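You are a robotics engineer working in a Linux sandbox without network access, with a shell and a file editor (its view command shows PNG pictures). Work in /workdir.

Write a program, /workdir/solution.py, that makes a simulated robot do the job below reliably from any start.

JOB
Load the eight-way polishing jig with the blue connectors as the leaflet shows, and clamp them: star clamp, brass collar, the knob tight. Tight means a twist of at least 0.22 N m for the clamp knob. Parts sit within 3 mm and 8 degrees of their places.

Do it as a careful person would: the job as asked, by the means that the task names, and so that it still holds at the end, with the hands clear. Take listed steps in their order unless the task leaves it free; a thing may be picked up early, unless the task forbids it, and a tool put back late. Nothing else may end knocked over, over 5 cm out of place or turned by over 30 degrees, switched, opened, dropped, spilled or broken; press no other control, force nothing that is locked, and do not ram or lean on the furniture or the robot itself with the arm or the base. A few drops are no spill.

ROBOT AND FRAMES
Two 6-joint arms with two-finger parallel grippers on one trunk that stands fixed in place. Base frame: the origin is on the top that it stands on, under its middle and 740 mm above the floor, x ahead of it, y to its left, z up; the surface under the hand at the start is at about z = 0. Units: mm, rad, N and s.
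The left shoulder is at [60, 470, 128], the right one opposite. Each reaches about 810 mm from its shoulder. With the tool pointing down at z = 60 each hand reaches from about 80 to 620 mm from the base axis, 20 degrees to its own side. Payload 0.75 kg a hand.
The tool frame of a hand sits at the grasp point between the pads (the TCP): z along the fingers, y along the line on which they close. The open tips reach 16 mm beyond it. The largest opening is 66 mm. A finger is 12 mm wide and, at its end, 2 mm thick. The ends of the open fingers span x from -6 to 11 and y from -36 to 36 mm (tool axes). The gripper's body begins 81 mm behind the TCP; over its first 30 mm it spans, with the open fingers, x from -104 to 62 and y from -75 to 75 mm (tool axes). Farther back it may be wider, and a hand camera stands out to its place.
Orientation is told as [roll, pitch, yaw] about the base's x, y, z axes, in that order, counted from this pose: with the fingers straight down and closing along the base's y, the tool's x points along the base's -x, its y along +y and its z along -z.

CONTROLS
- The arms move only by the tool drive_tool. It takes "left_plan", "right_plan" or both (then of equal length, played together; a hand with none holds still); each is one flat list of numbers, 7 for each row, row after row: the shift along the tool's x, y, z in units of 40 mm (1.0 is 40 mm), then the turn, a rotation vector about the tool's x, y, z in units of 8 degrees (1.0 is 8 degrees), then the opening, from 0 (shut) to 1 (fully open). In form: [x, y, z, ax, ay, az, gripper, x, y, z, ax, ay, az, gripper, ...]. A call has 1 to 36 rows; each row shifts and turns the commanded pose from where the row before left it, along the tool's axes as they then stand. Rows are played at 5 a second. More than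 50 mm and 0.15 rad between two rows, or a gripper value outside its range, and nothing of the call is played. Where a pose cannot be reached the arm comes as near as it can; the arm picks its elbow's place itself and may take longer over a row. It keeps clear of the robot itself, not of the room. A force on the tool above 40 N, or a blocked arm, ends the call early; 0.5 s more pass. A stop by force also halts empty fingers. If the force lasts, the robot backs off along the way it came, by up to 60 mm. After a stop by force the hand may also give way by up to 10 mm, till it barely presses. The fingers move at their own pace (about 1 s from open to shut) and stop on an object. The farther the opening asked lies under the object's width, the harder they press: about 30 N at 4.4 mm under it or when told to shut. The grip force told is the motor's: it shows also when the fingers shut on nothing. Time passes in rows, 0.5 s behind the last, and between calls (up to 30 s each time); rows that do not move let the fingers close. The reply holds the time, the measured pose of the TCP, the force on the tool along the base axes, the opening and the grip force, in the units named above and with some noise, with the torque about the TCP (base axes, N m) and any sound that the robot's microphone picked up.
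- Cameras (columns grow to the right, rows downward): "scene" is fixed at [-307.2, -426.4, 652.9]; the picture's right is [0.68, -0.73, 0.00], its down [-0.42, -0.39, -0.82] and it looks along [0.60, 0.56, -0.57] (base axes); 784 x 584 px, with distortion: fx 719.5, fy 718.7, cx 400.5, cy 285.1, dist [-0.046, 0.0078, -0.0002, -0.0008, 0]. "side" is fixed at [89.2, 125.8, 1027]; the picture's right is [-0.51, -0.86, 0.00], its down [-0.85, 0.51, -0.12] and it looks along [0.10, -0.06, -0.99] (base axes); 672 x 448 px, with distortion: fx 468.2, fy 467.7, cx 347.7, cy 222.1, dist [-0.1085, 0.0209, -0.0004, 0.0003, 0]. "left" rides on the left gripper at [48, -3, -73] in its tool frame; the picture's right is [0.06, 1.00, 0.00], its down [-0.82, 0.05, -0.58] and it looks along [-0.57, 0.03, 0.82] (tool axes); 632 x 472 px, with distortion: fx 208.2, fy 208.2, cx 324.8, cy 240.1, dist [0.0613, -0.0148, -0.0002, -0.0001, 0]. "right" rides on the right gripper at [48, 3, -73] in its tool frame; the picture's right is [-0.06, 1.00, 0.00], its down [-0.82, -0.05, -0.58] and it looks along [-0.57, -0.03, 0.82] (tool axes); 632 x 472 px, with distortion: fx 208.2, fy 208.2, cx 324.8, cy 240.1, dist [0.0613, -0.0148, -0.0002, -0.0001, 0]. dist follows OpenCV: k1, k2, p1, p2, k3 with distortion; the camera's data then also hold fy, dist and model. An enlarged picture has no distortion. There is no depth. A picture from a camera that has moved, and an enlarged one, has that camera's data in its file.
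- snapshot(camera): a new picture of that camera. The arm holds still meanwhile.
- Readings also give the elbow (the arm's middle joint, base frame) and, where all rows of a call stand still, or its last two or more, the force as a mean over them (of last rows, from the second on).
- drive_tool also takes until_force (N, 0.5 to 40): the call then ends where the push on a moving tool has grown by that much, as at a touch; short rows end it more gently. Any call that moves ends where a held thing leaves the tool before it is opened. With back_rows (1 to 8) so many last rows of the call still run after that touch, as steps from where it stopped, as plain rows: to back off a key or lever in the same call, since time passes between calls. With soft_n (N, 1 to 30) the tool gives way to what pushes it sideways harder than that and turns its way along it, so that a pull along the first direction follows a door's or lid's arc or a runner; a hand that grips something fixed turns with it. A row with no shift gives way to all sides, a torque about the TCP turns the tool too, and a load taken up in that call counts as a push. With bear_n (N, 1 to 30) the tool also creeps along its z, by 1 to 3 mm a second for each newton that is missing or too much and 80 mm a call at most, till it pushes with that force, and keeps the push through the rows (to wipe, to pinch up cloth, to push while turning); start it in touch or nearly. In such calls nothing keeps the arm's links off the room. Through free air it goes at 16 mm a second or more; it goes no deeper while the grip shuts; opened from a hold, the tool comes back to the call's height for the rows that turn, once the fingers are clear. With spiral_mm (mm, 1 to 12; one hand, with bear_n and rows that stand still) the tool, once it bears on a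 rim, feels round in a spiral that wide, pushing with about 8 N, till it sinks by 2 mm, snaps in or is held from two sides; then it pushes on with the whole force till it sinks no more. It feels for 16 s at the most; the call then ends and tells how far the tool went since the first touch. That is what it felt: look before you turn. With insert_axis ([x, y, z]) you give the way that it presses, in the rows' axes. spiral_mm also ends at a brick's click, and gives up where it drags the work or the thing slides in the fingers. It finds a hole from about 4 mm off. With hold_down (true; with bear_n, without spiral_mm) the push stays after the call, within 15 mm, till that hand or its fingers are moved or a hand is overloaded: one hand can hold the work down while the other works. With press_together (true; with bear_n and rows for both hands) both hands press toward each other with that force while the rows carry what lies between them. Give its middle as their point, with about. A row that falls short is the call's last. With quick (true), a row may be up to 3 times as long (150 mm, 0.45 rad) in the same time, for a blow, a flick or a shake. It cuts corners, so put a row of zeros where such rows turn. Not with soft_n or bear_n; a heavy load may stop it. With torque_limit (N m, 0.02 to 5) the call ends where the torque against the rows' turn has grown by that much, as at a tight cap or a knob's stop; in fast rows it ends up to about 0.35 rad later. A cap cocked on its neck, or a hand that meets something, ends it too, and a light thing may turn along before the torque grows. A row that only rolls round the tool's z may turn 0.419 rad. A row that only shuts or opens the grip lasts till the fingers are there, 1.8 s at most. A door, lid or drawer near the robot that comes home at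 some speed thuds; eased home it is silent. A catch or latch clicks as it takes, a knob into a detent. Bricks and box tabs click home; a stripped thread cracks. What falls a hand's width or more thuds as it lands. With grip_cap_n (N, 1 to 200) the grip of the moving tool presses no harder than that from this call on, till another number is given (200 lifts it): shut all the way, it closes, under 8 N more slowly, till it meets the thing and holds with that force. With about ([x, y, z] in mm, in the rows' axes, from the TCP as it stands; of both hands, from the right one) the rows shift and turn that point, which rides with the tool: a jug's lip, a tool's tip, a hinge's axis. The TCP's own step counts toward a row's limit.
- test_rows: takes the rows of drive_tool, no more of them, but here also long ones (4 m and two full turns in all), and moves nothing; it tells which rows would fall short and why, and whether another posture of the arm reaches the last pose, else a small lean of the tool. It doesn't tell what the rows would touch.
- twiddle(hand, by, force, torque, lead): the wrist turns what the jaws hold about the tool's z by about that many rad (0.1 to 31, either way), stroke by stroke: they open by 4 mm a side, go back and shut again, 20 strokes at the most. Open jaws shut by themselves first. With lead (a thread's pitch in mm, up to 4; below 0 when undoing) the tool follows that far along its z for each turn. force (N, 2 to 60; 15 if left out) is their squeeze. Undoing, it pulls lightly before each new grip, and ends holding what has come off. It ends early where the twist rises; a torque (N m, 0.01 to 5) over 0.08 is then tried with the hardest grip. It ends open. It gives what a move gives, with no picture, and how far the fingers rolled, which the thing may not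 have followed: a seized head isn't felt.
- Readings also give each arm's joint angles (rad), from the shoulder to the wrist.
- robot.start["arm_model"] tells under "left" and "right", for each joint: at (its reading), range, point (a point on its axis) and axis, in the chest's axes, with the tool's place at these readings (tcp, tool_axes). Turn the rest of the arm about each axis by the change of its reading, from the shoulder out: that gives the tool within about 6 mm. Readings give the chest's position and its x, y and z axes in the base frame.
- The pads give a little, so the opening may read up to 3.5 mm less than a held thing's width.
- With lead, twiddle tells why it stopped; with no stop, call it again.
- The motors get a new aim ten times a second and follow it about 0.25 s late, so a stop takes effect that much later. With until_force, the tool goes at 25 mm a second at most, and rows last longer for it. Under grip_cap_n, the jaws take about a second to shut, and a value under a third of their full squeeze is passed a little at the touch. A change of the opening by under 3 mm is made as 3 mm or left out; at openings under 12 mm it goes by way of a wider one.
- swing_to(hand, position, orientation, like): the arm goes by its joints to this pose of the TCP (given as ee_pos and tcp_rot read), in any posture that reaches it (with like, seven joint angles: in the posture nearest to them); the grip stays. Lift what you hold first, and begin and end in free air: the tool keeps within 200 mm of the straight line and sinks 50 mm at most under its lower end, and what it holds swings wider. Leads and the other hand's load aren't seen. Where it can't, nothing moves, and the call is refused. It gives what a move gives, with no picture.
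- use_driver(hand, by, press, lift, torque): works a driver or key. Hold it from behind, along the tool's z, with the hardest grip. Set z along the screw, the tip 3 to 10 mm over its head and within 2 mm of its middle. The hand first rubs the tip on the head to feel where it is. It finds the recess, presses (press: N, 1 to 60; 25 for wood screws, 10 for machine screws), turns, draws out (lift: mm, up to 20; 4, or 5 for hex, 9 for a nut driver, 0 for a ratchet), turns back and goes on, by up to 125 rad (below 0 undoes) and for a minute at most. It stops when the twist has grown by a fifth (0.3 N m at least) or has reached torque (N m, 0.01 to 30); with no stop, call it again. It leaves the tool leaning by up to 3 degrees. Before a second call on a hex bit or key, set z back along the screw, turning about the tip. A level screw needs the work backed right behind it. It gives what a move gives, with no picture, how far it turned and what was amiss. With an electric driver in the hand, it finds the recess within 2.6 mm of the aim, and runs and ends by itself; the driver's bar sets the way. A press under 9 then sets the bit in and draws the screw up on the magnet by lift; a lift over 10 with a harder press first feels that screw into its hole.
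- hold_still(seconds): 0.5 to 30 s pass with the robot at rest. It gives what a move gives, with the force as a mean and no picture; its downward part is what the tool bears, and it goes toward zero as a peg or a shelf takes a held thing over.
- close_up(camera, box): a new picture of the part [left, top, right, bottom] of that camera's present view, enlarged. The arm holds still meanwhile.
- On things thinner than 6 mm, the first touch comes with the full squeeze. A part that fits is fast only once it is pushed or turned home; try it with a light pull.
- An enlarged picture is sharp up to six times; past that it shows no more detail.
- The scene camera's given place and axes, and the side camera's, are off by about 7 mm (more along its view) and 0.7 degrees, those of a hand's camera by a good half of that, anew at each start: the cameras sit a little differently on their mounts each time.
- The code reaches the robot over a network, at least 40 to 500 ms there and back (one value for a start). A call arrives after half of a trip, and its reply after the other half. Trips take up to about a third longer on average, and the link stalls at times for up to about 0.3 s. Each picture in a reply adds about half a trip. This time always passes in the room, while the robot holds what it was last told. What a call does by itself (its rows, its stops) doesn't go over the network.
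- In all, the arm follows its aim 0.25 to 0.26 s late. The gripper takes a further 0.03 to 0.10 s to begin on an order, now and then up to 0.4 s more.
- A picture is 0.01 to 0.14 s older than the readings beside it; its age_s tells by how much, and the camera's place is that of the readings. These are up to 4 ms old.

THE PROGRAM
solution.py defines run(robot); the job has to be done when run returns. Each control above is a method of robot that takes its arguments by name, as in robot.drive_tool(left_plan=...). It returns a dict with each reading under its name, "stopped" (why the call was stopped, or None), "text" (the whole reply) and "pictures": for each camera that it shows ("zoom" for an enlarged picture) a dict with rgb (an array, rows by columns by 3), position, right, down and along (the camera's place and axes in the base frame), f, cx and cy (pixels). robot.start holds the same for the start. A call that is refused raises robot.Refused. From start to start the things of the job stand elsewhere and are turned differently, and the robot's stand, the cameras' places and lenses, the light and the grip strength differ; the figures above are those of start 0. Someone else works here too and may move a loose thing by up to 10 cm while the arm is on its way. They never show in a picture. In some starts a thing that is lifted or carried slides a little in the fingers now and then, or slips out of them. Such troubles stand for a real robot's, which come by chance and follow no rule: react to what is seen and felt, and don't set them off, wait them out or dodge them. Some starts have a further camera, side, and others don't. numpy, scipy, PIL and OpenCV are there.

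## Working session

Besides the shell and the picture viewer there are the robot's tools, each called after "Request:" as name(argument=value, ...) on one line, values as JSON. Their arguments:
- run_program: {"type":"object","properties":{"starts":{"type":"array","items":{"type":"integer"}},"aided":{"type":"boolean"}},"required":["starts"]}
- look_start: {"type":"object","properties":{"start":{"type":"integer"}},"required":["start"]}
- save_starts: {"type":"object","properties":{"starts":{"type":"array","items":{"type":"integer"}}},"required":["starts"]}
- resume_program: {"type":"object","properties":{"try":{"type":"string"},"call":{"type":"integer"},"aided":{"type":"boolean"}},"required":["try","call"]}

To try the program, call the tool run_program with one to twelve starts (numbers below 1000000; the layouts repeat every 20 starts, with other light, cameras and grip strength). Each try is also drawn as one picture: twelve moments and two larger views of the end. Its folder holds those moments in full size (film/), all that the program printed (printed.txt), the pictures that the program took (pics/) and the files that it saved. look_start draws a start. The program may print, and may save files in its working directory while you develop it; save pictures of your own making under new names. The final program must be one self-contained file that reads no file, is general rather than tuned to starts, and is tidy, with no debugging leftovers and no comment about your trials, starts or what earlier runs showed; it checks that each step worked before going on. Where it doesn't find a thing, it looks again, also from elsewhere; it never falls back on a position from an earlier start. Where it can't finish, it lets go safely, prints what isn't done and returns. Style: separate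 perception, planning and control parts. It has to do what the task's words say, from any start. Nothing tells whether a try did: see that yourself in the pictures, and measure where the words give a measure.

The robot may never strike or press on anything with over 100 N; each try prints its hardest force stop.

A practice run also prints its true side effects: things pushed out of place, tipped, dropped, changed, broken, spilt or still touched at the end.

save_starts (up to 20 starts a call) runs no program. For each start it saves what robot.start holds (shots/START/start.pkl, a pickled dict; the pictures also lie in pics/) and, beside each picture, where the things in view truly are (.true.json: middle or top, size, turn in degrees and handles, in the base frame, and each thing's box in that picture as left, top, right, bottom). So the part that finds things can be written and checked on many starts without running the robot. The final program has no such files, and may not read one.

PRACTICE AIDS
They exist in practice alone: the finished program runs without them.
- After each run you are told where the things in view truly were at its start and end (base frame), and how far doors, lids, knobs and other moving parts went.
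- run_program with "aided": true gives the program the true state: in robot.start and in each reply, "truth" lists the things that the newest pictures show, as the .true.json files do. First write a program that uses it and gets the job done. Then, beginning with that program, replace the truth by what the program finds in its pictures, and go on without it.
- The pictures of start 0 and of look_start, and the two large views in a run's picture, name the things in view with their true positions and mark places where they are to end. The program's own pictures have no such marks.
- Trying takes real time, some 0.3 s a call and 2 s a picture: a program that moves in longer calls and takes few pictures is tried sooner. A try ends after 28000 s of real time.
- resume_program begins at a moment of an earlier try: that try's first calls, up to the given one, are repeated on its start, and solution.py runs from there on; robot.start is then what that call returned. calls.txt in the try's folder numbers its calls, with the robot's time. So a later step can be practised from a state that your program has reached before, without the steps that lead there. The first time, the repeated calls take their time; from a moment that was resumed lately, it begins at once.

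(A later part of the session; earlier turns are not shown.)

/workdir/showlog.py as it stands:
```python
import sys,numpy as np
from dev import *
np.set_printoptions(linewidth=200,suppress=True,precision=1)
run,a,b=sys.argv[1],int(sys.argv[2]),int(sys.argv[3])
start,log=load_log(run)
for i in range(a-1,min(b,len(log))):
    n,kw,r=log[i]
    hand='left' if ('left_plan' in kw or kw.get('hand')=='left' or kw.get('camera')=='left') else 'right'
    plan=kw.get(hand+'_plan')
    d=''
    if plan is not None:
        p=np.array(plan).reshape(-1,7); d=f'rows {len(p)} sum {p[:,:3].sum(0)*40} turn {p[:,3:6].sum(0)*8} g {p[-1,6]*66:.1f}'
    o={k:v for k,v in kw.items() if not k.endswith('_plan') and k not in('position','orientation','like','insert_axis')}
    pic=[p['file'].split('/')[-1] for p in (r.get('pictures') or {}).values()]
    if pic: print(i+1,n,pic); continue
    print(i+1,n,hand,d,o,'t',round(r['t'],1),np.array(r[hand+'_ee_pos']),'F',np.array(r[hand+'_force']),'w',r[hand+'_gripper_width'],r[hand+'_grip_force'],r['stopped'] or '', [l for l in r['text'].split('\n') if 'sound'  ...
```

```bash
cd /workdir && python3 showlog.py 038_start143 320 332 2>&1 | head -60; cat pics.py; cat src/60_arm.py
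```

```text
320 snapshot ['364_left.png']
321 drive_tool left rows 3 sum [0. 0. 0.] turn [0. 0. 0.] g 0.0 {} t 651.0 [314.  228.9  36. ] F [-2.1  2.9  4.2] w 26.2 32.9  
322 drive_tool left rows 8 sum [ -6.   -1.5 -37.3] turn [ 0.1 -1.6  0.2] g 0.0 {} t 653.6 [313.4 230.2  63.3] F [ 0.5 -0.7 -8.6] w 26.1 33.0  
323 close_up ['367_zoom.png']
324 drive_tool left rows 18 sum [ -75.7 -132.5  -94.8] turn [ 1.   1.7 26.1] g 0.0 {} t 660.0 [247.3  92.3 176.2] F [-1.   1.5  2.3] w 26.1 32.8  
325 close_up ['369_zoom.png']
326 snapshot ['370_left.png']
327 drive_tool left rows 6 sum [-0.5  0.2 18.8] turn [-0.2  0.   0. ] g 0.0 {} t 664.3 [247.8  90.9 157.3] F [-0.4  0.  -0.9] w 0.0 25.8 stopped in row 6 (left hand): the held thing left the tool; the commanded pose is now the measured one 
328 swing_to left  {'hand': 'left'} t 665.5 [247.8  90.9 157.4] F [ 2.8 -4.7  1.6] w 0.0 25.7  
329 drive_tool left rows 3 sum [0. 0. 0.] turn [0. 0. 0.] g 8.0 {} t 667.3 [247.7  91.  157.4] F [ 3.1 -4.7  2.5] w 8.0 0.0  
330 drive_tool left rows 14 sum [ -13.8    4.9 -140. ] turn [  0.2   1.7 -69.9] g 66.0 {} t 671.1 [265.   94.7 300.5] F [ -7.1  13.5 -11.3] w 66.0 0.0  
331 snapshot ['375_left.png']
332 drive_tool left rows 6 sum [-53.9   0.3  -1.2] turn [ 0.  -0.5  0.2] g 66.0 {} t 674.3 [319.1  94.6 300.3] F [-10.7  15.3 -11.8] w 66.0 0.1  
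"""pics.py run:call[:gamma] ... -> /tmp/m.png"""
from dev import *
import sys
ims=[];cache={}
for a in sys.argv[1:]:
    run,n=a.split(':')
    if run not in cache: cache[run]=load_log(run)[1]
    p=list(cache[run][int(n)-1][2]['pictures'].values())[0]
    im=cv2.resize((255*(p['rgb'][:,:,::-1]/255)**.75).astype(np.uint8),(474,354)); cv2.putText(im,a,(2,14),0,.5,(0,255,255),1); ims.append(im)
ims+=[ims[0]*0]*(-len(ims)%3 if len(ims)>3 else 0)
cv2.imwrite('/tmp/m.png',np.vstack([np.hstack(ims[i:i+3]) for i in range(0,len(ims),3)]))


# ======================================================================================
# Control: one arm
# ======================================================================================

class Setback(Exception):
    """A step did not work out; it may be tried anew."""


class Arm:
    """Moves one arm. Poses are true ones; `aim` holds the joint angles that the motors were last told to take.

    The joints stick, so an exact pose is always approached from the same side, with the slack taken up."""

    RUN_UP = np.array([0.008, -0.04, -0.03, 0.012, 0.03, 0.012])

    def __init__(self, robot, hand, calibration):
        self.robot, self.hand, self.calibration = robot, hand, calibration
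        self.kinematics = calibration.arms[hand]
        self.reply = robot.start
        self.aim, self.opening = self.joints, self.width
        self.lag = np.zeros(6)

    def reading(self, name):
        return np.array(self.reply[f"{self.hand}_{name}"], float)

    @property
    def joints(self):
        return self.reading("joint angles")[self.kinematics.used]

    @property
    def width(self):
        return float(self.reading("gripper_width"))

    @property
    def tool(self):
        return self.calibration.tool(self.hand, self.joints)

    @property
    def told_tool(self):
        return pose(self.reading("ee_pos"), Rotation.from_euler("xyz", self.reading("tcp_rot")).as_matrix() @ DOWN)

    def plan(self, rows):
        scale, opening = np.repeat([40, 8 * DEG], 3), np.clip(self.opening / FULL_OPENING, 0, 1)
        return {f"{self.hand}_plan": [float(x) for row in rows for x in (*(row / scale), opening)]}

    def rows(self, path):
        poses = [self.kinematics.forward(q) for q in path]
        return [six_of(inverse(a) @ b) for a, b in zip(poses, poses[1:])]

    def can_reach(self, target):
        """Asks the robot whether it can come down to this pose."""
        above, goal = (self.kinematics.posture(T) for T in (self.kinematics.within_reach(up(100) @ target), target))
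        if above is None or goal is None:
            return False
        path = [self.aim] + self.kinematics.line(self.aim, above, 60)[2::3] + [above, goal + self.RUN_UP, goal]
        return "fall short" not in self.robot.test_rows(**self.plan(self.rows(path)))["text"]

    def drive(self, rows, **options):
        """Plays rows of (shift, turn); True if they were played to their end."""
        self.reply = self.robot.drive_tool(**self.plan(rows), **options)
        if self.reply["stopped"]:
            self.aim = self.joints
        return not self.reply["stopped"]

    def follow(self, path):
        rows = [self.aim]
        for q in path:
            step = six_of(inverse(self.kinematics.forward(rows[-1])) @ self.kinematics.forward(q))
            rows += list(np.linspace(rows[-1], q, 2 + int(max(norm(step[:3]) / 45, norm(step[3:]) / 0.14)))[1:])
        path = rows[1:]
        for first in range(0, len(path), 36):
            part = [self.aim] + path[first:first + 36]
            self.aim = part[-1].copy()
            if not self.drive(self.rows(part)):
                raise Setback(f"the {self.hand} arm was {self.reply['stopped']}")
            if "out of reach" in self.reply["text"]:
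                trace("SHORT", [line for line in self.reply["text"].splitlines() if "out of reach" in line])
                return self.relax()

    def solve(self, target, near):
        joints = None if near is None else self.calibration.joints(self.hand, target, near)
        if joints is None:
            raise Setback(f"the {self.hand} arm does not reach {target[:3, 3].round()}")
        return joints

    def aim_for(self, target):
        """The aim that takes the tool from where it is to a pose nearby."""
        return self.aim + self.solve(target, self.joints) - self.joints

    def run_up(self, aim):
        return [aim + self.RUN_UP * share for share in (1, 1, 0.6, 0.3, 0.1, 0, 0)]

    def travel(self, *waypoints, exact=False):
        """Goes through free air along straight lines."""
        path = [self.aim]
        for number, target in enumerate(waypoints, 1):
            target = self.kinematics.within_reach(target)
            goal = self.solve(target, self.kinematics.posture(target))
            if exact and number == len(waypoints):
                path += self.kinematics.line(path[-1], goal + self.lag + self.RUN_UP, 35)[:-1]
                path += self.run_up(goal + self.lag)
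            elif np.abs(goal - path[-1]).max() > 0.01:
                path += self.kinematics.line(path[-1], goal, 35) + [goal]
        self.follow(path[1:] + path[-1:] * (0 if exact else 1))

    def settle(self, target, share=1.0):
        """Corrects the aim by a share of the way to a pose nearby, and comes down to it anew."""
        self.follow(self.run_up(self.aim + share * (self.aim_for(target) - self.aim)))
        if (self.kinematics.forward(self.joints) - self.kinematics.forward(self.aim))[2, 3] > 12:
            raise Setback(f"the {self.hand} hand rests on something")
        self.lag = np.clip(self.aim - self.joints, -0.03, 0.03)

    def lower(self, target, step=4):
        """After an exact move: goes straight on down."""
        aim = self.aim_for(target)
        self.follow(self.kinematics.line(self.aim, aim, step) + [aim] * 2)

    def lead(self, rising):
        """How far the aim has to be ahead of the joints to carry the arm (rising = 0) or to raise it (rising = 1)."""
        reach = norm((self.tool[:3, 3] - self.kinematics.shoulder)[:2]) / 1000
        return np.array([0, -0.040 * reach, -0.006, 0, 0, 0]) + rising * np.array([0, -0.033 * reach, -0.008, 0, 0.004, 0])

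    def lift(self, height):
        lead = self.lead(1) + (self.aim - self.joints) * [1, 0, 0, 1, 0, 1]
        aim = self.solve(self.kinematics.within_reach(up(height) @ self.tool), self.joints) + lead
        self.follow([self.joints + lead] + self.kinematics.line(self.joints + lead, aim, 6) + [aim] * 2)

    def relax(self):
        """Tells the motors just to carry the arm where it is."""
        aim = self.joints + self.lead(0)
        tool = self.kinematics.forward(aim)
        self.reply = self.robot.swing_to(hand=self.hand, position=tool[:3, 3].tolist(),
                                         orientation=Rotation.from_matrix(tool[:3, :3] @ DOWN).as_euler("xyz").tolist(),
                                         like=self.reading("joint angles").tolist())
        self.aim = aim

    def grip(self, opening):
        self.opening = opening
        self.follow([self.aim] * 3)

    def press(self, rows, force=4, **options):
        """Creeps straight down, for so many rows, till the tool bears on something with this force."""
        self.drive([np.zeros(6)] * rows, bear_n=force, insert_axis=(-self.tool[2, :3]).tolist(), **options)

    def roll(self, angle, step, rest=0, **options):
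        """Turns the last joint alone, clockwise; True if nothing stopped it."""
        count = int(np.clip(np.ceil(abs(angle) / step), 1, 36 - rest))
        self.aim = self.aim + np.r_[np.zeros(5), angle * self.kinematics.clockwise]
        return self.drive([np.r_[np.zeros(5), angle / count]] * count + [np.zeros(6)] * rest, **options)

    @property
    def rolled(self):
        """How far clockwise the last joint has been told to turn."""
        return self.aim[5] * self.kinematics.clockwise

    def twist(self):
        """The torque with which the wrist turns what it holds clockwise, its own friction included: the mean of
        a few readings."""
        torques = [self.reading("wrist_torque")]
        for _ in range(2):
            self.reply = self.robot.hold_still(seconds=0.5)
            torques.append(self.reading("wrist_torque"))
        return float(-self.tool[:3, 2] @ np.mean(torques, 0))
```

```bash
cd /workdir && cat src/36_eye.py src/54_plan.py; grep "on thread" runs/038_*/trace.txt; python3 hbias.py 038
```

```text
# ======================================================================================
# Perception: what the camera on a hand sees
# ======================================================================================

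REACHES = [0.03, 0.02, 0.01, 0.007]
FINGER_BOX, HELD_BOX = [195, 130, 455, 325], [190, 110, 450, 305]


class Shot:
    """A picture from a hand's camera, with what the arm read at that moment."""

    def __init__(self, eye, picture):
        self.eye, self.view, self.held = eye, View(picture), eye.held
        self.joints, self.width = eye.arm.joints, eye.arm.width

    @property
    def camera(self):
        return self.eye.calibration.tool(self.eye.hand, self.joints) @ self.eye.mount

    def screens(self):
        """What is in the way of the view: the fingers and what they hold."""
        tool = inverse(self.eye.mount)
        screens = [(finger_shape(self.width), tool, 1.0)]
        return screens + ([(self.held.kind.shape, tool @ self.held.T, 1.5)] if self.held else [])

    def top_view(self):
        tips = [[FINGER_MIDDLE + 5, side * self.width / 2, FINGER_TIP] for side in (-1, 1)]
        return TopView(self.view, self.camera, self.view.project(apply(inverse(self.eye.mount), tips))[:, 1].min() - 4)

    def identify(self, kind, guess, any_yaw=True, swing=0.006, slack=(8, 8, 1.2), others=()):
        """Fits a thing that stands upright near the guess; the fit's pose is in the base frame.

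        `others` are solids, in the guess's frame, that may hide it."""
        camera, fits = self.camera, []
        screens = self.screens() + [(others, inverse(camera) @ guess, 0.5)]
        round_one = any_yaw and kind.period and len(kind.outline) > 4
        for yaw in np.arange(0, kind.period - 0.01, 15 * DEG) if round_one else [0.0]:
            T = inverse(camera) @ guess @ flat_pose(0, 0, 0, yaw)
            doubt = doubt_of(slack, [0.004, 0.004, 0.15]) + doubt_of(0.3, swing, inverse(T))
            for shape in kind.looks:
                swung = swing_onto(self.view, shape, T, max(0.04, 1.5 * slack[0] / norm(T[:3, 3])), screens)
                fits += [fit_outline(self.view, shape, T, doubt, REACHES, screens, start, 0.4 if kind.width else 0.0)
                         for start in ([swung, T] if kind.width else [swung])]
        best = max(fits, key=lambda fit: fit.count)
        best.T = camera @ best.T
        return best

    def sight(self, name, kind, others=(), reach=0.04):
        """Fits a fixed thing and lets the calibration learn from it. Returns its pose as seen, or None."""
        eye = self.eye
        expected, doubt, _ = eye.calibration.expect(eye.hand, self.joints, name)
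        guess = inverse(eye.mount) @ expected
        screens = self.screens() + [(others, guess, 1.0)]
        fit = max((fit_outline(self.view, shape, guess, 2 * doubt, REACHES, screens,
                               swing_onto(self.view, shape, guess, reach, screens)) for shape in kind.looks),
                  key=lambda fit: fit.count)
        trace("sight", name, fit.support, fit.count, (inverse(guess) @ fit.T)[:3, 3])
        if fit.support < 0.3 or fit.count < 50:
            return None
        eye.calibration.correct(eye.hand, self.joints, name, eye.mount @ fit.T, 4 * fit.covariance)
        return self.camera @ fit.T

    def content(self, place):
        """What stands in the holder at this place: "blue", "other" or None."""
        points = [[x, y, z] for x in (-2, 0, 2) for y in (-2, 0, 2) for z in (16, 20, 24, 28)]
        r, g, b = sample(self.view.rgb, self.view.project(apply(inverse(self.camera) @ place, points))[None])[0].T + 15
        if np.mean((b > 1.35 * r) & (b > 0.95 * g)) > 0.4:
            return "blue"
        return "other" if np.mean(g > 1.3 * r) > 0.4 else None

    def confirm(self, kind, place, doubt, others=()):
        """Fits a part at the place where it should be; the fit's pose is relative to that place."""
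        guess = inverse(self.camera) @ place
        fit = fit_outline(self.view, kind.shape, guess, doubt, [0.02, 0.012, 0.008, 0.005],
                          self.screens() + [(others, guess, 0.5)])
        fit.T = inverse(guess) @ fit.T
        return fit


class Held:
    """A part between the fingers. `T` is its pose in the tool's frame, `gripped` the pose from which it may have crept."""

    def __init__(self, kind, T):
        self.kind, self.T, self.gripped = kind, T, T

    @property
    def upright(self):
        return self.T[2, 2] < -np.cos(7 * DEG)


class Eye:
    """The camera on one hand. `mount` is its true pose in the tool's frame, `held` what the fingers hold."""

    def __init__(self, arm):
        self.arm, self.robot, self.hand, self.calibration = arm, arm.robot, arm.hand, arm.calibration
        self.mount, self.mount_support, self.held = None, 0.0, None
        self.lens = View(self.robot.start["pictures"][self.hand])

    def shoot(self, box=None):
        if box is None:
            return Shot(self, self.robot.snapshot(camera=self.hand)["pictures"][self.hand])
        return Shot(self, self.robot.close_up(camera=self.hand, box=box)["pictures"]["zoom"])

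    def shoot_at(self, point, radius):
        """An enlarged picture of what lies within this radius of a point."""
        point = apply(inverse(self.arm.tool @ self.mount), point)
        size = np.array([self.lens.width, self.lens.height])
        half = size / size[1] * np.clip(1.3 * radius / point[2] * self.lens.focal[0], size[1] / 8, size[1] / 2.2)
        middle = np.clip(self.lens.project(point[None])[0], half, size - half)
        return self.shoot([int(edge) for edge in (*(middle - half), *(middle + half))])

    def find_mount(self):
        """Finds how the camera sits on the hand from the outline of the open fingers."""
        view, fingers = self.shoot(FINGER_BOX).view, finger_shape(self.arm.width)
        told = inverse(self.arm.told_tool) @ view.told
        fits = [fit_outline(view, fingers, inverse(told), doubt_of([3, 3, 5], 0.005, told), [0.02, 0.012, 0.008, 0.005],
                            start=swing_onto(view, fingers, pose([0, 0, depth]) @ inverse(told), 0.13))
                for depth in (-9, -4.5, 0, 4.5, 9)]
        best = max(fits, key=lambda fit: fit.count)
        if self.mount is None or best.support > self.mount_support:
            self.mount, self.mount_support = inverse(best.T), best.support

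    def see_held(self):
        """Looks how the part sits in the fingers now. True if it is seen there."""
        held, view, tool = self.held, self.shoot(HELD_BOX).view, inverse(self.mount)
        shape, guess, fingers = held.kind.shape, tool @ held.gripped, [(finger_shape(self.arm.width), tool, 0.2)]
        pinch = inverse(held.gripped) @ pose([FINGER_MIDDLE, 0, FINGER_TIP - 2])

        def fit(doubt, start):
            return fit_outline(view, shape, guess, doubt, [0.03, 0.02, 0.012, 0.008, 0.005], fingers, start, 0.15)

        def slid(down, tilt):
            start = guess @ pinch @ nudge(np.array([0, 0, down, 0, tilt, 0])) @ inverse(pinch)
            return fit(doubt_of([3, 0.7, 4], [0.02, 0.2, 0.05], pinch), swing_onto(view, shape, start, 0.06, fingers))

        best = fit(doubt_of([1.3, 0.7, 2.5], [0.02, 0.08, 0.03], pinch), tool @ held.T)
        trace("held", held.kind.name, best.support, best.count, six_of(inverse(guess) @ best.T))
        if best.ends < 0.72:
            other = max((slid(down, tilt) for down in (0, 5) for tilt in np.linspace(-0.3, 0.3, 7)),
                        key=lambda other: other.ends + other.support)
            trace("  slid", other.ends, best.ends, six_of(inverse(guess) @ other.T))
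            if other.ends > best.ends + 0.21 and other.support > 0.45:
                best, held.gripped = other, self.mount @ other.T
        if best.support > 0.3:
            held.T = self.mount @ best.T
        return best.support > 0.3


# ======================================================================================
# Planning: what is where on the bench, which hand takes what, and how
# ======================================================================================

LEAFLET_ORDER = (4, 5, 6, 7, 0, 1, 2, 3)
SEATS = {STAR: 46.0, COLLAR: 80.0, KNOB: 92.0}
CRUISE = 130.0
STROKE, KNOB_TWIST, WRIST_FRICTION = 300 * DEG, 0.30, 0.08
LEANS = (0.0, 12 * DEG, 24 * DEG)
UNREACHABLE = 1e4
TRUNK = [Solid(drum(52, 0, 100)), Solid(drum(24, 100, 900))]


def up(height):
    return pose([0, 0, height])


def hand_points(opening, fingers=True):
    """Points on the underside of the gripper, in the tool's frame."""
    body = [[x, y, -81] for x in np.linspace(-104, 62, 11) for y in np.linspace(-75, 75, 10)]
    camera = [[66, y, -60] for y in (-21, 0, 21)]
    edges = np.concatenate([solid.ends for solid in finger_shape(opening)])
    along = [edges[:, 0] + (edges[:, 1] - edges[:, 0]) * share for share in (0, 0.33, 0.67, 1)]
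    points = np.vstack([body, camera] + along)
    return points if fingers else points[points[:, 2] < -40]


class Holder:
    """A socket of the jig or a slot of a rack. `content` is "blue", "other" or None."""

    def __init__(self, fixture, T):
        self.fixture, self.T, self.content = fixture, T, None


class Bench:
    """What is known of the things on the table. `loose` tells where the loose parts are, `missing` where those
    that have to be looked for were last seen, `stacked` which are on the post."""

    def __init__(self, calibration):
        self.calibration = calibration
        self.fixtures, self.holders, self.stacked = {}, [], []
        self.loose, self.missing = {}, {}
        self.unknown = np.zeros(GRID.shape[:2], np.float32)

    def add_fixture(self, name, kind, place, holders):
        self.calibration.add_thing(name, place)
        self.fixtures[name] = kind
        self.holders += [Holder(name, T) for T in holders]

    @property
    def sockets(self):
        """The jig's sockets in the order in which the leaflet fills them."""
        return [self.holders[index] for index in LEAFLET_ORDER]

    @property
    def slots(self):
        return [holder for holder in self.holders if holder.fixture != "jig"]

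    @property
    def racks(self):
        return [name for name, kind in self.fixtures.items() if kind is RACK]

    def side_of(self, fixture):
        return "left" if (self.calibration.place(fixture) - self.calibration.place("jig"))[1, 3] > 0 else "right"

    def place(self, holder):
        return self.calibration.place(holder.fixture) @ holder.T

    def load(self, fixture, but=None):
        """The parts that a fixture carries, in its frame."""
        solids = [solid for holder in self.holders if holder.fixture == fixture and holder.content and holder is not but
                  for solid in connector_shape(holder.T)]
        if fixture == "jig":
            solids += [Solid(apply(up(SEATS[kind]), solid.corners)) for kind in self.stacked for solid in kind.shape]
        return solids

    def things(self, but=None):
        things = [(kind.shape + self.load(name), self.calibration.place(name)) for name, kind in self.fixtures.items()]
        return things + [(kind.shape, place) for kind, place in self.loose.items() if kind is not but]

    @staticmethod
    def relief(things, margin):
        heights = np.zeros(GRID.shape[:2], np.float32)
        bodies = [apply(place, solid.corners) for solids, place in things for solid in solids]
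        for corners in sorted(bodies, key=lambda corners: corners[:, 2].max()):
            outline = cv2.convexHull(np.stack(cell_of(corners)[::-1], 1).astype(np.int32))
            cv2.fillConvexPoly(heights, outline, float(corners[:, 2].max()))
        size = 2 * int(margin / CELL) + 1
        return cv2.dilate(heights, cv2.getStructuringElement(cv2.MORPH_ELLIPSE, (size, size)))

    def note_unknown(self, top_views):
        """Whatever is neither bare table nor a known thing is taken to rise steeply from its edge."""
        bare = (np.max([top.layers["bare"] for top in top_views], 0) > 0.5) | (self.relief(self.things(), 14) > 0)
        bare = cv2.morphologyEx(bare.astype(np.uint8), cv2.MORPH_CLOSE, np.ones((7, 7), np.uint8))
        depth = cv2.distanceTransform(1 - bare, cv2.DIST_L2, 5) * CELL
        self.unknown = np.where(depth > 0, np.minimum(2.7 * depth + 20, 300), 0).astype(np.float32)

    def obstacles(self, but=None):
        return Obstacles(np.maximum(self.unknown, self.relief(self.things(but) + [(TRUNK, np.eye(4))], 0)))


class Obstacles:
    """How high things stand over the table."""

    def __init__(self, heights):
        self.heights = heights
        self.grown = [cv2.dilate(heights, cv2.getStructuringElement(cv2.MORPH_ELLIPSE, (size, size))) for size in (7, 21)]

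    def intrusion(self, points):
        """How deep the points come into the safety margins of things (mm; the wide margin counts a tenth)."""
        depths = [np.where(heights > 0, heights + 6, 0) - points[:, 2] for heights in
                  (grown[cell_of(points)] for grown in self.grown)]
        return max(depths[0].max(), 0) + 0.1 * max(depths[1].max(), 0)


def strain(kinematics, target):
    """A cost for working with the tool at this pose, which grows toward the limits of the arm and near the trunk."""
    stretch = kinematics.stretch(target)
    q = kinematics.posture(target) if stretch < 0.955 else None
    if q is None or kinematics.room(q) < 0.12:
        return UNREACHABLE
    body = apply(target, [0, 0, -100])[:2]
    crowding = max(195 - norm(body - kinematics.shoulder[:2]), 135 - norm(body), 0)
    return 150 * max(stretch - 0.88, 0) + 10 * max(0.35 - kinematics.room(q), 0) + 0.3 * abs(q[5]) + 0.4 * crowding


def holder_grip(bench, obstacles, hand, holder, grip):
    """The better way round to stand a connector in a holder with the tool at `grip` on it: (cost, its pose in the
    fixture). The camera had best be on the jig's outer side and on the robot's side of a rack."""
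    options, points = [], hand_points(CONNECTOR.width, fingers=False)
    for flip in (0.0, np.pi):
        T = holder.T @ flat_pose(0, 0, 0, flip)
        place = bench.calibration.place(holder.fixture) @ T
        awkward = 12 * (flip != 0) if holder.fixture == "jig" else 3 * (place[0, 0] > 0)
        cost = strain(bench.calibration.arms[hand], place @ grip) + obstacles.intrusion(apply(place @ grip, points))
        options.append((cost + awkward, T))
    return min(options, key=lambda option: option[0])


def plan_connector(bench):
    """The next move that brings a blue connector to the next empty socket: (hand, lean, from, to), or None.

    All that are left are shared out at once, so that none is left where no hand can bring it in; one that no hand
    takes all the way is first moved to a slot nearer to the other hand."""
    obstacles = bench.obstacles()
    ways = [(hand, lean) for hand in bench.calibration.arms for lean in LEANS]
    sources = [slot for slot in bench.slots if slot.content == "blue"]
    targets = [socket for socket in bench.sockets if not socket.content]
    spare = [slot for slot in bench.slots if not slot.content]
    if not sources:
        return None
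    costs = {holder: np.array([holder_grip(bench, obstacles, hand, holder, grip_pose(CONNECTOR.grip, 0, lean))[0] + 3 * lean
                               for hand, lean in ways]) for holder in sources + targets + spare}

    def move(source, target):
        total = costs[source] + costs[target]
        return total.min() + 0.002 * norm((bench.place(source) - bench.place(target))[:2, 3]), ways[np.argmin(total)]

    table = np.array([[min(move(source, target)[0], 1000 - 50 * turn_number) for source in sources]
                      for turn_number, target in enumerate(targets)])
    table = table[:len(sources)]
    source, target = sources[linear_sum_assignment(table)[1][0]], targets[0]
    if move(source, target)[0] >= UNREACHABLE:
        relays = [(move(source, slot)[0] + move(slot, target)[0], k) for k, slot in enumerate(spare)]
        if min(relays, default=[UNREACHABLE])[0] >= UNREACHABLE:
            return None
        target = spare[min(relays)[1]]
    return (*move(source, target)[1], source, target)


def destination(bench, hand, grip, target):
    """The target, or a free slot if the connector has got too crooked in the fingers to go in there."""
    obstacles = bench.obstacles()
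    holders = [target] + [slot for slot in bench.slots if not slot.content]
    return min(holders, key=lambda holder: holder_grip(bench, obstacles, hand, holder, grip)[0] + 60 * (holder is not target))


def table_grips(bench, obstacles, hand, kind, place, opening):
    """The grips from above on a part that stands at this place, the best first: (cost, the tool's pose on the part)."""
    points, step = hand_points(opening), {KNOB: 30 * DEG, CONNECTOR: np.pi}.get(kind, 15 * DEG)
    options = []
    for lean in LEANS:
        if options and min(cost for cost, _ in options) < 6:
            break
        for signed in {lean, -lean}:
            for facing in np.arange(0, 6.28, step):
                grip = grip_pose(kind.grip + 4 * lean, facing, signed, 0.5 if kind is KNOB else FINGER_MIDDLE)
                cost = strain(bench.calibration.arms[hand], place @ grip) + obstacles.intrusion(apply(place @ grip, points))
                options.append((cost + (6 + 10 * lean) * (lean > 0), grip))
    return sorted(options, key=lambda option: option[0])


def free_spots(bench, obstacles, hands, kind, near):
    """Places on the table, the handiest first, where a part can stand free and these hands reach it."""
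    room = cv2.distanceTransform((obstacles.heights == 0).astype(np.uint8), cv2.DIST_L2, 5) * CELL
    spots = []
    for x, y in GRID[::8, ::8][room[::8, ::8] > kind.radius + 22]:
        tool = flat_pose(x, y) @ grip_pose(kind.grip)
        stretches = [bench.calibration.arms[hand].stretch(tool) for hand in hands]
        if 0.4 < min(stretches) and max(stretches) < 0.94 and np.hypot(x, y) > 140:
            cost = 300 * max(max(stretches) - 0.86, 0) + 0.3 * max(kind.radius + 60 - room[cell_of([x, y])], 0)
            spots.append((cost + 0.02 * norm([x, y] - near[:2, 3]), x, y))
    return [flat_pose(x, y) for _, x, y in sorted(spots)[:12]]
runs/038_start140/trace.txt:610.2 #390 on thread [9.75 0.32]
runs/038_start140/trace.txt:653.3 #415 on thread [0.13 0.42]
runs/038_start145/trace.txt:683.6 #375 on thread [-0.36 -0.3 ]
runs/038_start159/trace.txt:735.7 #434 on thread [-0.37 -0.71]
star clamp 3 true-est (tool axes) mean [ 0.14 -0.16 -0.18] sd [0.52 0.05 0.41] | true offset mean [ 0.33 -0.5 ] sd [0.27 0.4 ]
brass collar 3 true-est (tool axes) mean [ 0.09  0.05 -0.28] sd [0.38 0.1  0.3 ] | true offset mean [-0.37 -0.04] sd [0.32 0.67]
clamp knob 4 true-est (tool axes) mean [-0.17 -0.51 -0.34] sd [0.6  0.53 0.4 ] | true offset mean [-0.25 -0.89] sd [0.52 0.79]
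[[-0.16  0.79 -0.73 -0.61]
 [-0.02 -0.21 -1.4  -0.43]
 [-0.5  -0.71  0.34 -0.49]]
```

```bash
cd /workdir && python3 pics.py 038_start143:320 038_start143:323 038_start143:325 038_start143:326 038_start143:331 038_start143:333; cat src/20_parts.py; ls runs/038_start143; cat runs/038_start143/printed.txt | tail -20
```

```text
# ======================================================================================
# The shapes of the things and of the fingers, each in its own frame (origin under its middle)
# ======================================================================================

SOCKET_RING = 36.0
SOCKET_FLOOR, SOCKET_TOP = 21.8, 30.5
POST_SHOULDER, POST_TOP = 86.0, 100.0
RACK_FLOOR, RACK_SLOT_TOP, RACK_PITCH = 10.0, 17.0, 32.0
BODY_HEIGHT, CONNECTOR_HEIGHT = 22.3, 52.0
STAR_PLATE, STAR_HEIGHT, COLLAR_HEIGHT, KNOB_HEIGHT = 3.8, 34.0, 12.0, 20.0
FINGER_TIP, FINGER_MIDDLE, FULL_OPENING = 16.0, 3.5, 66.0


def slab(width, depth, bottom, top, bevel):
    full = rectangle(width, depth)
    return stack((full, bottom), (full, top - bevel), (rectangle(width - 2 * bevel, depth - 2 * bevel), top))


def socket_pose(index):
    """Where a connector's foot sits in the jig; its x points outward."""
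    return flat_pose(0, 0, SOCKET_FLOOR, index * 45 * DEG) @ flat_pose(SOCKET_RING, 0)


def slot_pose(index):
    return flat_pose(0, RACK_PITCH * (index - 2), RACK_FLOOR)


def grip_pose(height, facing=0.0, lean=0.0, middle=FINGER_MIDDLE):
    """The tool's pose with its fingertips so high over a point. Its camera lies in the direction `facing`,
    and it leans that way by `lean`."""
    return (flat_pose(0, 0, height, facing) @ pose(rotation=turn([0, lean, 0]) @ np.diag([1.0, -1.0, -1.0]))
            @ pose([-middle, 0, -FINGER_TIP]))


def connector_shape(T=np.eye(4), tone="blue", weight=1.0):
    boot = stack((polygon(3.35, 12), BODY_HEIGHT), (polygon(1.4, 12), CONNECTOR_HEIGHT))
    return [Solid(apply(T, box(7.1, 8.9, 0, BODY_HEIGHT)), tone, weight, "connector"),
            Solid(apply(T, boot), tone, weight / 2, "connector")]


def jig_shape():
    rim = polygon(51.8 / np.cos(22.5 * DEG), 8, 22.5 * DEG)
    solids = [Solid(slab(139.7, 139.7, 0.25, 12, 1.25), "dark"),
              Solid(stack((rim, SOCKET_FLOOR - 0.3), (rim, SOCKET_FLOOR)), "light", 0.7),
              Solid(stack((rim * 0.995, 12), (rim * 0.995, SOCKET_FLOOR - 0.3))),
              Solid(drum(6, SOCKET_FLOOR, POST_SHOULDER, count=12)),
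              Solid(drum(4, POST_SHOULDER, POST_TOP, count=12))]
    for k in range(4):
        side = flat_pose(0, 0, 0, k * 90 * DEG)
        solids.append(Solid(apply(side @ flat_pose(59.1, 0), slab(11.95, 32.1, 11.7, 20.1, 0.6)), "light"))
        solids.append(Solid(apply(side @ flat_pose(59.05, 59.05), drum(3.85, 12, 12.5, count=12)), "light"))
    for k in range(8):
        solids.append(Solid(apply(socket_pose(k), box(14.0, 15.65, 0, SOCKET_TOP - SOCKET_FLOOR)), "dark"))
    return solids


def rack_shape(shaded=False):
    """With its sides in the shade, only the rack's top stands out."""
    solids = [Solid(slab(34.4, 188.6, 0, RACK_FLOOR, 0.5), "light")]
    if shaded:
        solids = [Solid(box(34, 188.2, RACK_FLOOR - 0.4, RACK_FLOOR), "light"), Solid(box(33.8, 188, 0, RACK_FLOOR - 0.4))]
    for end in (-1, 1):
        solids.append(Solid(apply(flat_pose(0, 85.65 * end), drum(3.85, RACK_FLOOR, RACK_FLOOR + 0.5, count=12)), "dark"))
    for k in range(5):
        solids.append(Solid(apply(slot_pose(k), box(14.0, 16.0, 0, RACK_SLOT_TOP - RACK_FLOOR))))
    return solids


def star_shape():
    def slot_corner(index, radius, side):
        return about_z(index * 45 * DEG)[:2, :2] @ [radius, 3.5 * side]

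    sections = [np.array([slot_corner(k, 31.6, side) for k in range(8) for side in (-1, 1)])]
    sections += [np.array([slot_corner(k + step, radius, side) for radius in (31.6, 46.0)
                           for step, side in ((0, 1), (1, -1))]) for k in range(8)]
    pieces = [stack((section, 0), (section, STAR_PLATE)) for section in sections]
    return [Solid(piece, "red", body="star") for piece in pieces + [drum(13.5, STAR_PLATE, STAR_HEIGHT, 0.5)]]


def collar_shape(glaring=False):
    """Where its top mirrors a lamp, that shows white instead of yellow."""
    if not glaring:
        return [Solid(drum(16, 0, COLLAR_HEIGHT, 0.8, 32), "brass")]
    return [Solid(drum(16, 0, COLLAR_HEIGHT - 1, 0.8, 32), "brass", body="collar"),
            Solid(drum(15.6, COLLAR_HEIGHT - 1, COLLAR_HEIGHT, count=32), "light", body="collar")]


def knob_shape():
    lobes = [apply(flat_pose(0, 0, 0, k * 60 * DEG) @ flat_pose(11.9, 0), drum(7.05, 5, KNOB_HEIGHT, 0.6, 12))
             for k in range(6)]
    return [Solid(piece, "dark", body="knob") for piece in lobes + [drum(16.4, 5, KNOB_HEIGHT, 0.6), drum(9, 0, 5)]]


def finger_shape(opening):
    """Both fingers in the tool's frame. Only their straight ends have an outline."""
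    def section(z, side):
        share = (FINGER_TIP - z) / 40
        xs, ys = (-1.5 - 14.5 * share, 8.5 + 7.84 * share), (4.06 * share, 1.66 + 18.1 * share)
        return np.array([[x, side * (opening / 2 + y)] for x in xs for y in ys]), z

    solids = []
    for side in (-1, 1):
        knee = np.array([[x, side * (opening / 2 + y)] for x in (-24, 22) for y in (3, 32)])
        solids.append(Solid(stack(section(FINGER_TIP, side), section(-9, side)), "dark", body="finger"))
        solids.append(Solid(stack(section(-9, side), section(-24, side), (knee, -42), (knee, -80)), body="finger"))
    return solids


class Kind:
    """A kind of thing. Seen from above it fills `outline` in the top view's `layer`; turned by `period` it looks the
    same. A loose part is `width` wide where it is held, with the fingertips `grip` over its foot. `looks` are its
    shape and other ways in which it may show."""

    def __init__(self, name, shape, layer, outline, period, width=0.0, grip=0.0, looks=()):
        self.name, self.shape, self.layer, self.outline, self.period = name, shape, layer, outline, period
        self.width, self.grip, self.looks = width, grip, [shape, *looks]
        self.radius = np.linalg.norm(outline, axis=1).max()
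        self.height = max(solid.corners[:, 2].max() for solid in shape)


JIG = Kind("jig", jig_shape(), "filled", rectangle(140, 140), 90 * DEG)
RACK = Kind("rack", rack_shape(), "filled", rectangle(34, 188), 180 * DEG, looks=[rack_shape(shaded=True)])
CONNECTOR = Kind("blue connector", connector_shape(), "blue", rectangle(7, 9), 180 * DEG, 8.0, 13.3)
STAR = Kind("star clamp", star_shape(), "red", polygon(45), 45 * DEG, 27.0, 18.0)
COLLAR = Kind("brass collar", collar_shape(), "brass", polygon(16), 0.0, 30.5, 3.0, [collar_shape(glaring=True)])
KNOB = Kind("clamp knob", knob_shape(), "dark", polygon(18), 60 * DEG, 35.0, 7.0)
calls.txt
film
film.png
log.pkl
pics
printed.txt
solution.py
trace.txt
664 Setback: the left arm was stopped in row 6 (left hand): the held thing left the tool; the commanded pose is now the measured one
787 Stopped: the star clamp is not found. Not done: putting on the star clamp; putting on the collar; screwing the knob tight.
```

View /tmp/m.png

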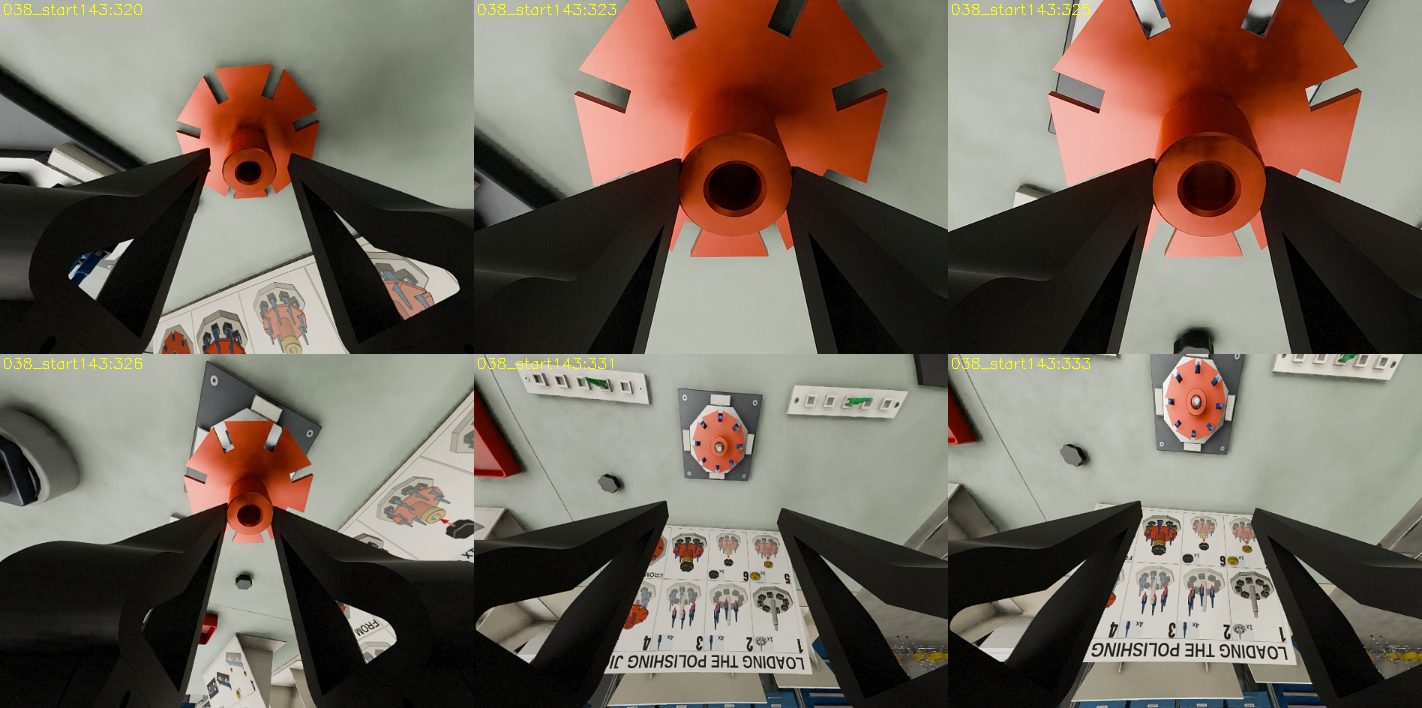

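```bash
cd /workdir; cat hook_cap.py; echo ------; cat hook_drop.py; echo ------; cat replay.py; echo -----; cat build.sh; cat devlog.py; cat ed.py
```

```text
import json
MODEL=json.loads('{"left": {"at": [0.87301, 0.12497, 0.00017, 1.19415, -0.00035, 1.8394, 0.86882], "range": [[-3.05433, 3.05433], [-1.81514, 1.22173], [0.0, 0.0], [0.03491, 3.10669], [-3.05433, 3.05433], [-1.8326, 2.19911], [-3.05433, 3.05433]], "point": [[60.0, 470.0, -48.0], [60.0, 470.0, 0.0], [60.0, 470.0, 0.0], [122.0, 396.1, 290.3], [246.4, 247.6, 340.1], [308.7, 173.4, 365.0], [307.5, 174.8, 260.2]], "axis": [[0.0, 0.0, -1.0], [0.7663, 0.6425, 0.0], [0.0, 0.0, 0.0], [0.7663, 0.6425, 0.0], [-0.6222, 0.7422, -0.249], [0.7662, 0.6426, 0.0004], [0.0106, -0.0132, 0.9999]], "slides": [false, false, false, false, false, false, false], "tcp": [306.6, 176.1, 165.3], "tool_axes": [[-0.9999, 0.0033, 0.0098], [0.0034, 0.9999, 0.0132], [-0.0098, 0.0132, -0.9999]]}, "right": {"at": [0.92084, 0.35867, 0.0, 1.09258, -0.00017, 1.70606, 0.91769], "range": [[-3.05433, 3.05433], [-1.81514, 1.22173], [0.0, 0.0], [0.03491, 3.10669], [-3.05433, 3.05433], [-1.8326, 2.19911], [-3.05433, 3.05433]], "point": [[60.0, -470.0, -48.0], [60.0, -470.0, 0.0], [60.0, -470.0, 0.0], [157.5, -341.8, 260.0], [277.7, -183.7, 283.9], [337.8, -104.6, 295.8], [336.8, -106.0, 191.1]], "axis": [[0.0, 0.0, 1.0], [-0.7961, 0.6052, 0.0], [0.0, 0.0, 0.0], [-0.7961, 0.6052, 0.0], [0.6009, 0.7904, 0.1192], [-0.7961, 0.6052, -0.0001], [-0.0094, -0.0126, -0.9999]], "slides": [false, false, false, false, false, false, false], "tcp": [335.9, -107.2, 96.1], "tool_axes": [[-1.0, -0.0022, 0.0087], [-0.0023, 0.9999, -0.0126], [-0.0087, -0.0126, -0.9999]]}}')
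CP=[-0.2, -0.1, 127.9]
CA=[[1.0, 0.0, 0.0], [0.0, 1.0, 0.0], [0.0, 0.0, 1.0]]
J0=None

def run(robot):
    robot.start.update(robot.hold_still(seconds=0.5))
    chest = pose(CP, np.array(CA).T)
    arm = Arm(robot, "right", Calibration({name: Kinematics(MODEL[name], chest) for name in ("right", "left")}))
    arm.opening = 0
    arm.reply = robot.hold_still(seconds=0.5)
    def knob():
        r = robot.snapshot(camera="scene")
        T = {x["name"][:5]: x for x in r["truth"]}
        return np.array(T["clamp"]["centre"]), T["clamp"]["tilt"], T["eight"]["centre"], T["eight"]["tilt"]
    arm.relax()
    for _ in range(4):
        c = knob()[0]
        arm.settle(pose(np.array([255 + OFF[0], OFF[1], 120]) - c) @ arm.tool, 0.7)
    print("hover", knob())
    arm.press(10)
    print("   pressed", knob(), arm.reading("force"))
    for _ in range(4):
        arm.roll(0.3, 0.15, torque_limit=0.2)
        print("   rolled", knob(), arm.reading("force"))
    arm.roll(STROKE - 1.2, 0.15, torque_limit=0.2)
    print("   rolled", knob(), arm.reading("force"))
    arm.relax()
    arm.grip(66)
    print("   open", knob())
OFF = (2.5, 2.5)
------

DROP = [STAR, COLLAR, KNOB]
_go = Hand.go
def go(self, target, exact=False):
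    h = self.eye.held
    if h and h.kind in DROP:
        DROP.remove(h.kind); self.arm.travel(self.at_cruise(self.arm.tool)); self.arm.grip(self.arm.width + 8); self.arm.grip(0)
        print("HOOK dropped", h.kind.name)
    _go(self, target, exact)
Hand.go = go
------
"""Replays a logged run through the current src (same calls assumed) up to a call number; returns the Job."""
import sys,numpy as np
from dev import *
np.set_printoptions(linewidth=200,suppress=True,precision=2)
class Stop(BaseException): pass
class Replay:
    class Refused(Exception): pass
    def __init__(s,run,stop):
        s.start,s.log=load_log(run); s.n=0; s.stop=stop; s.t=0
    def __getattr__(s,name):
        def call(**kw):
            if s.n>=min(s.stop,len(s.log)): raise Stop()
            n,k,r=s.log[s.n]; s.n+=1
            if n!=name: print('DIVERGES at',s.n,n,name); raise Stop()
            return r
        return call
def replay(run,stop,verbose=False,source=None):
    g={}
    if source: exec(compile(open(source).read().split('\nimport pickle, traceback')[0],source,'exec'),g)
    else: g=load_src()
    R=Replay(run,stop)
    g['trace']=(lambda *a:print('#%d'%R.n,*a)) if verbose else (lambda *a:None)
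    job=g['Job'](R)
    try: job.do()
    except Stop: pass
    g.pop("run"); return g,job,R
-----
#!/bin/sh
# sh build.sh        -> dev build (trace + log);  sh build.sh final -> clean build
cd /workdir
if [ "$1" = final ]; then cat src/*.py | grep -v '^ *trace(' > solution.py; else cat src/*.py $@ devlog.py > solution.py; fi
python3 -m py_compile solution.py && wc -l solution.py


import pickle, traceback, time
np.set_printoptions(linewidth=200, suppress=True, precision=2)
class Logged:
    def __init__(s, robot):
        s._r = robot; s.start = robot.start; s.Refused = robot.Refused; s.log = []; s.t = 0
    def __getattr__(s, name):
        def call(**kw):
            r = getattr(s._r, name)(**kw); s.t = r.get('t', s.t)
            s.log.append((name, kw, {k: ({c: {a: b for a, b in p.items() if a != 'rgb'} for c, p in v.items()} if k == 'pictures' else v) for k, v in r.items()}))
            return r
        return call
_run = run
def run(robot):
    global ROBOT
    ROBOT = L = Logged(robot)
    try: _run(L)
    except Exception: traceback.print_exc(file=__import__('sys').stdout)
    pickle.dump(({k: v for k, v in robot.start.items() if k != 'pictures'}, L.log), open('log.pkl', 'wb'))
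TRACE = []
def trace(*a):
    TRACE.append(' '.join([str(round(ROBOT.t, 1)), '#%d' % len(ROBOT.log)] + [('%.2f' % x if isinstance(x, float) else str(x)) for x in a]))
    open('trace.txt', 'w').write('\n'.join(TRACE) + '\n')
_print = print
def print(*a):
    _print(round(ROBOT.t), *a); trace('PRINT', *a)
def sub(path,*pairs):
    p='/workdir/src/'+path; s=open(p).read()
    for a,b in zip(pairs[::2],pairs[1::2]):
        assert s.count(a)==1,(path,a,s.count(a)); s=s.replace(a,b)
    open(p,'w').write(s)
def between(path,a,b,new):
    p='/workdir/src/'+path; s=open(p).read()
    i=s.index(a); j=len(s) if b is None else s.index(b,i)
    open(p,'w').write(s[:i]+new+s[j:])
```

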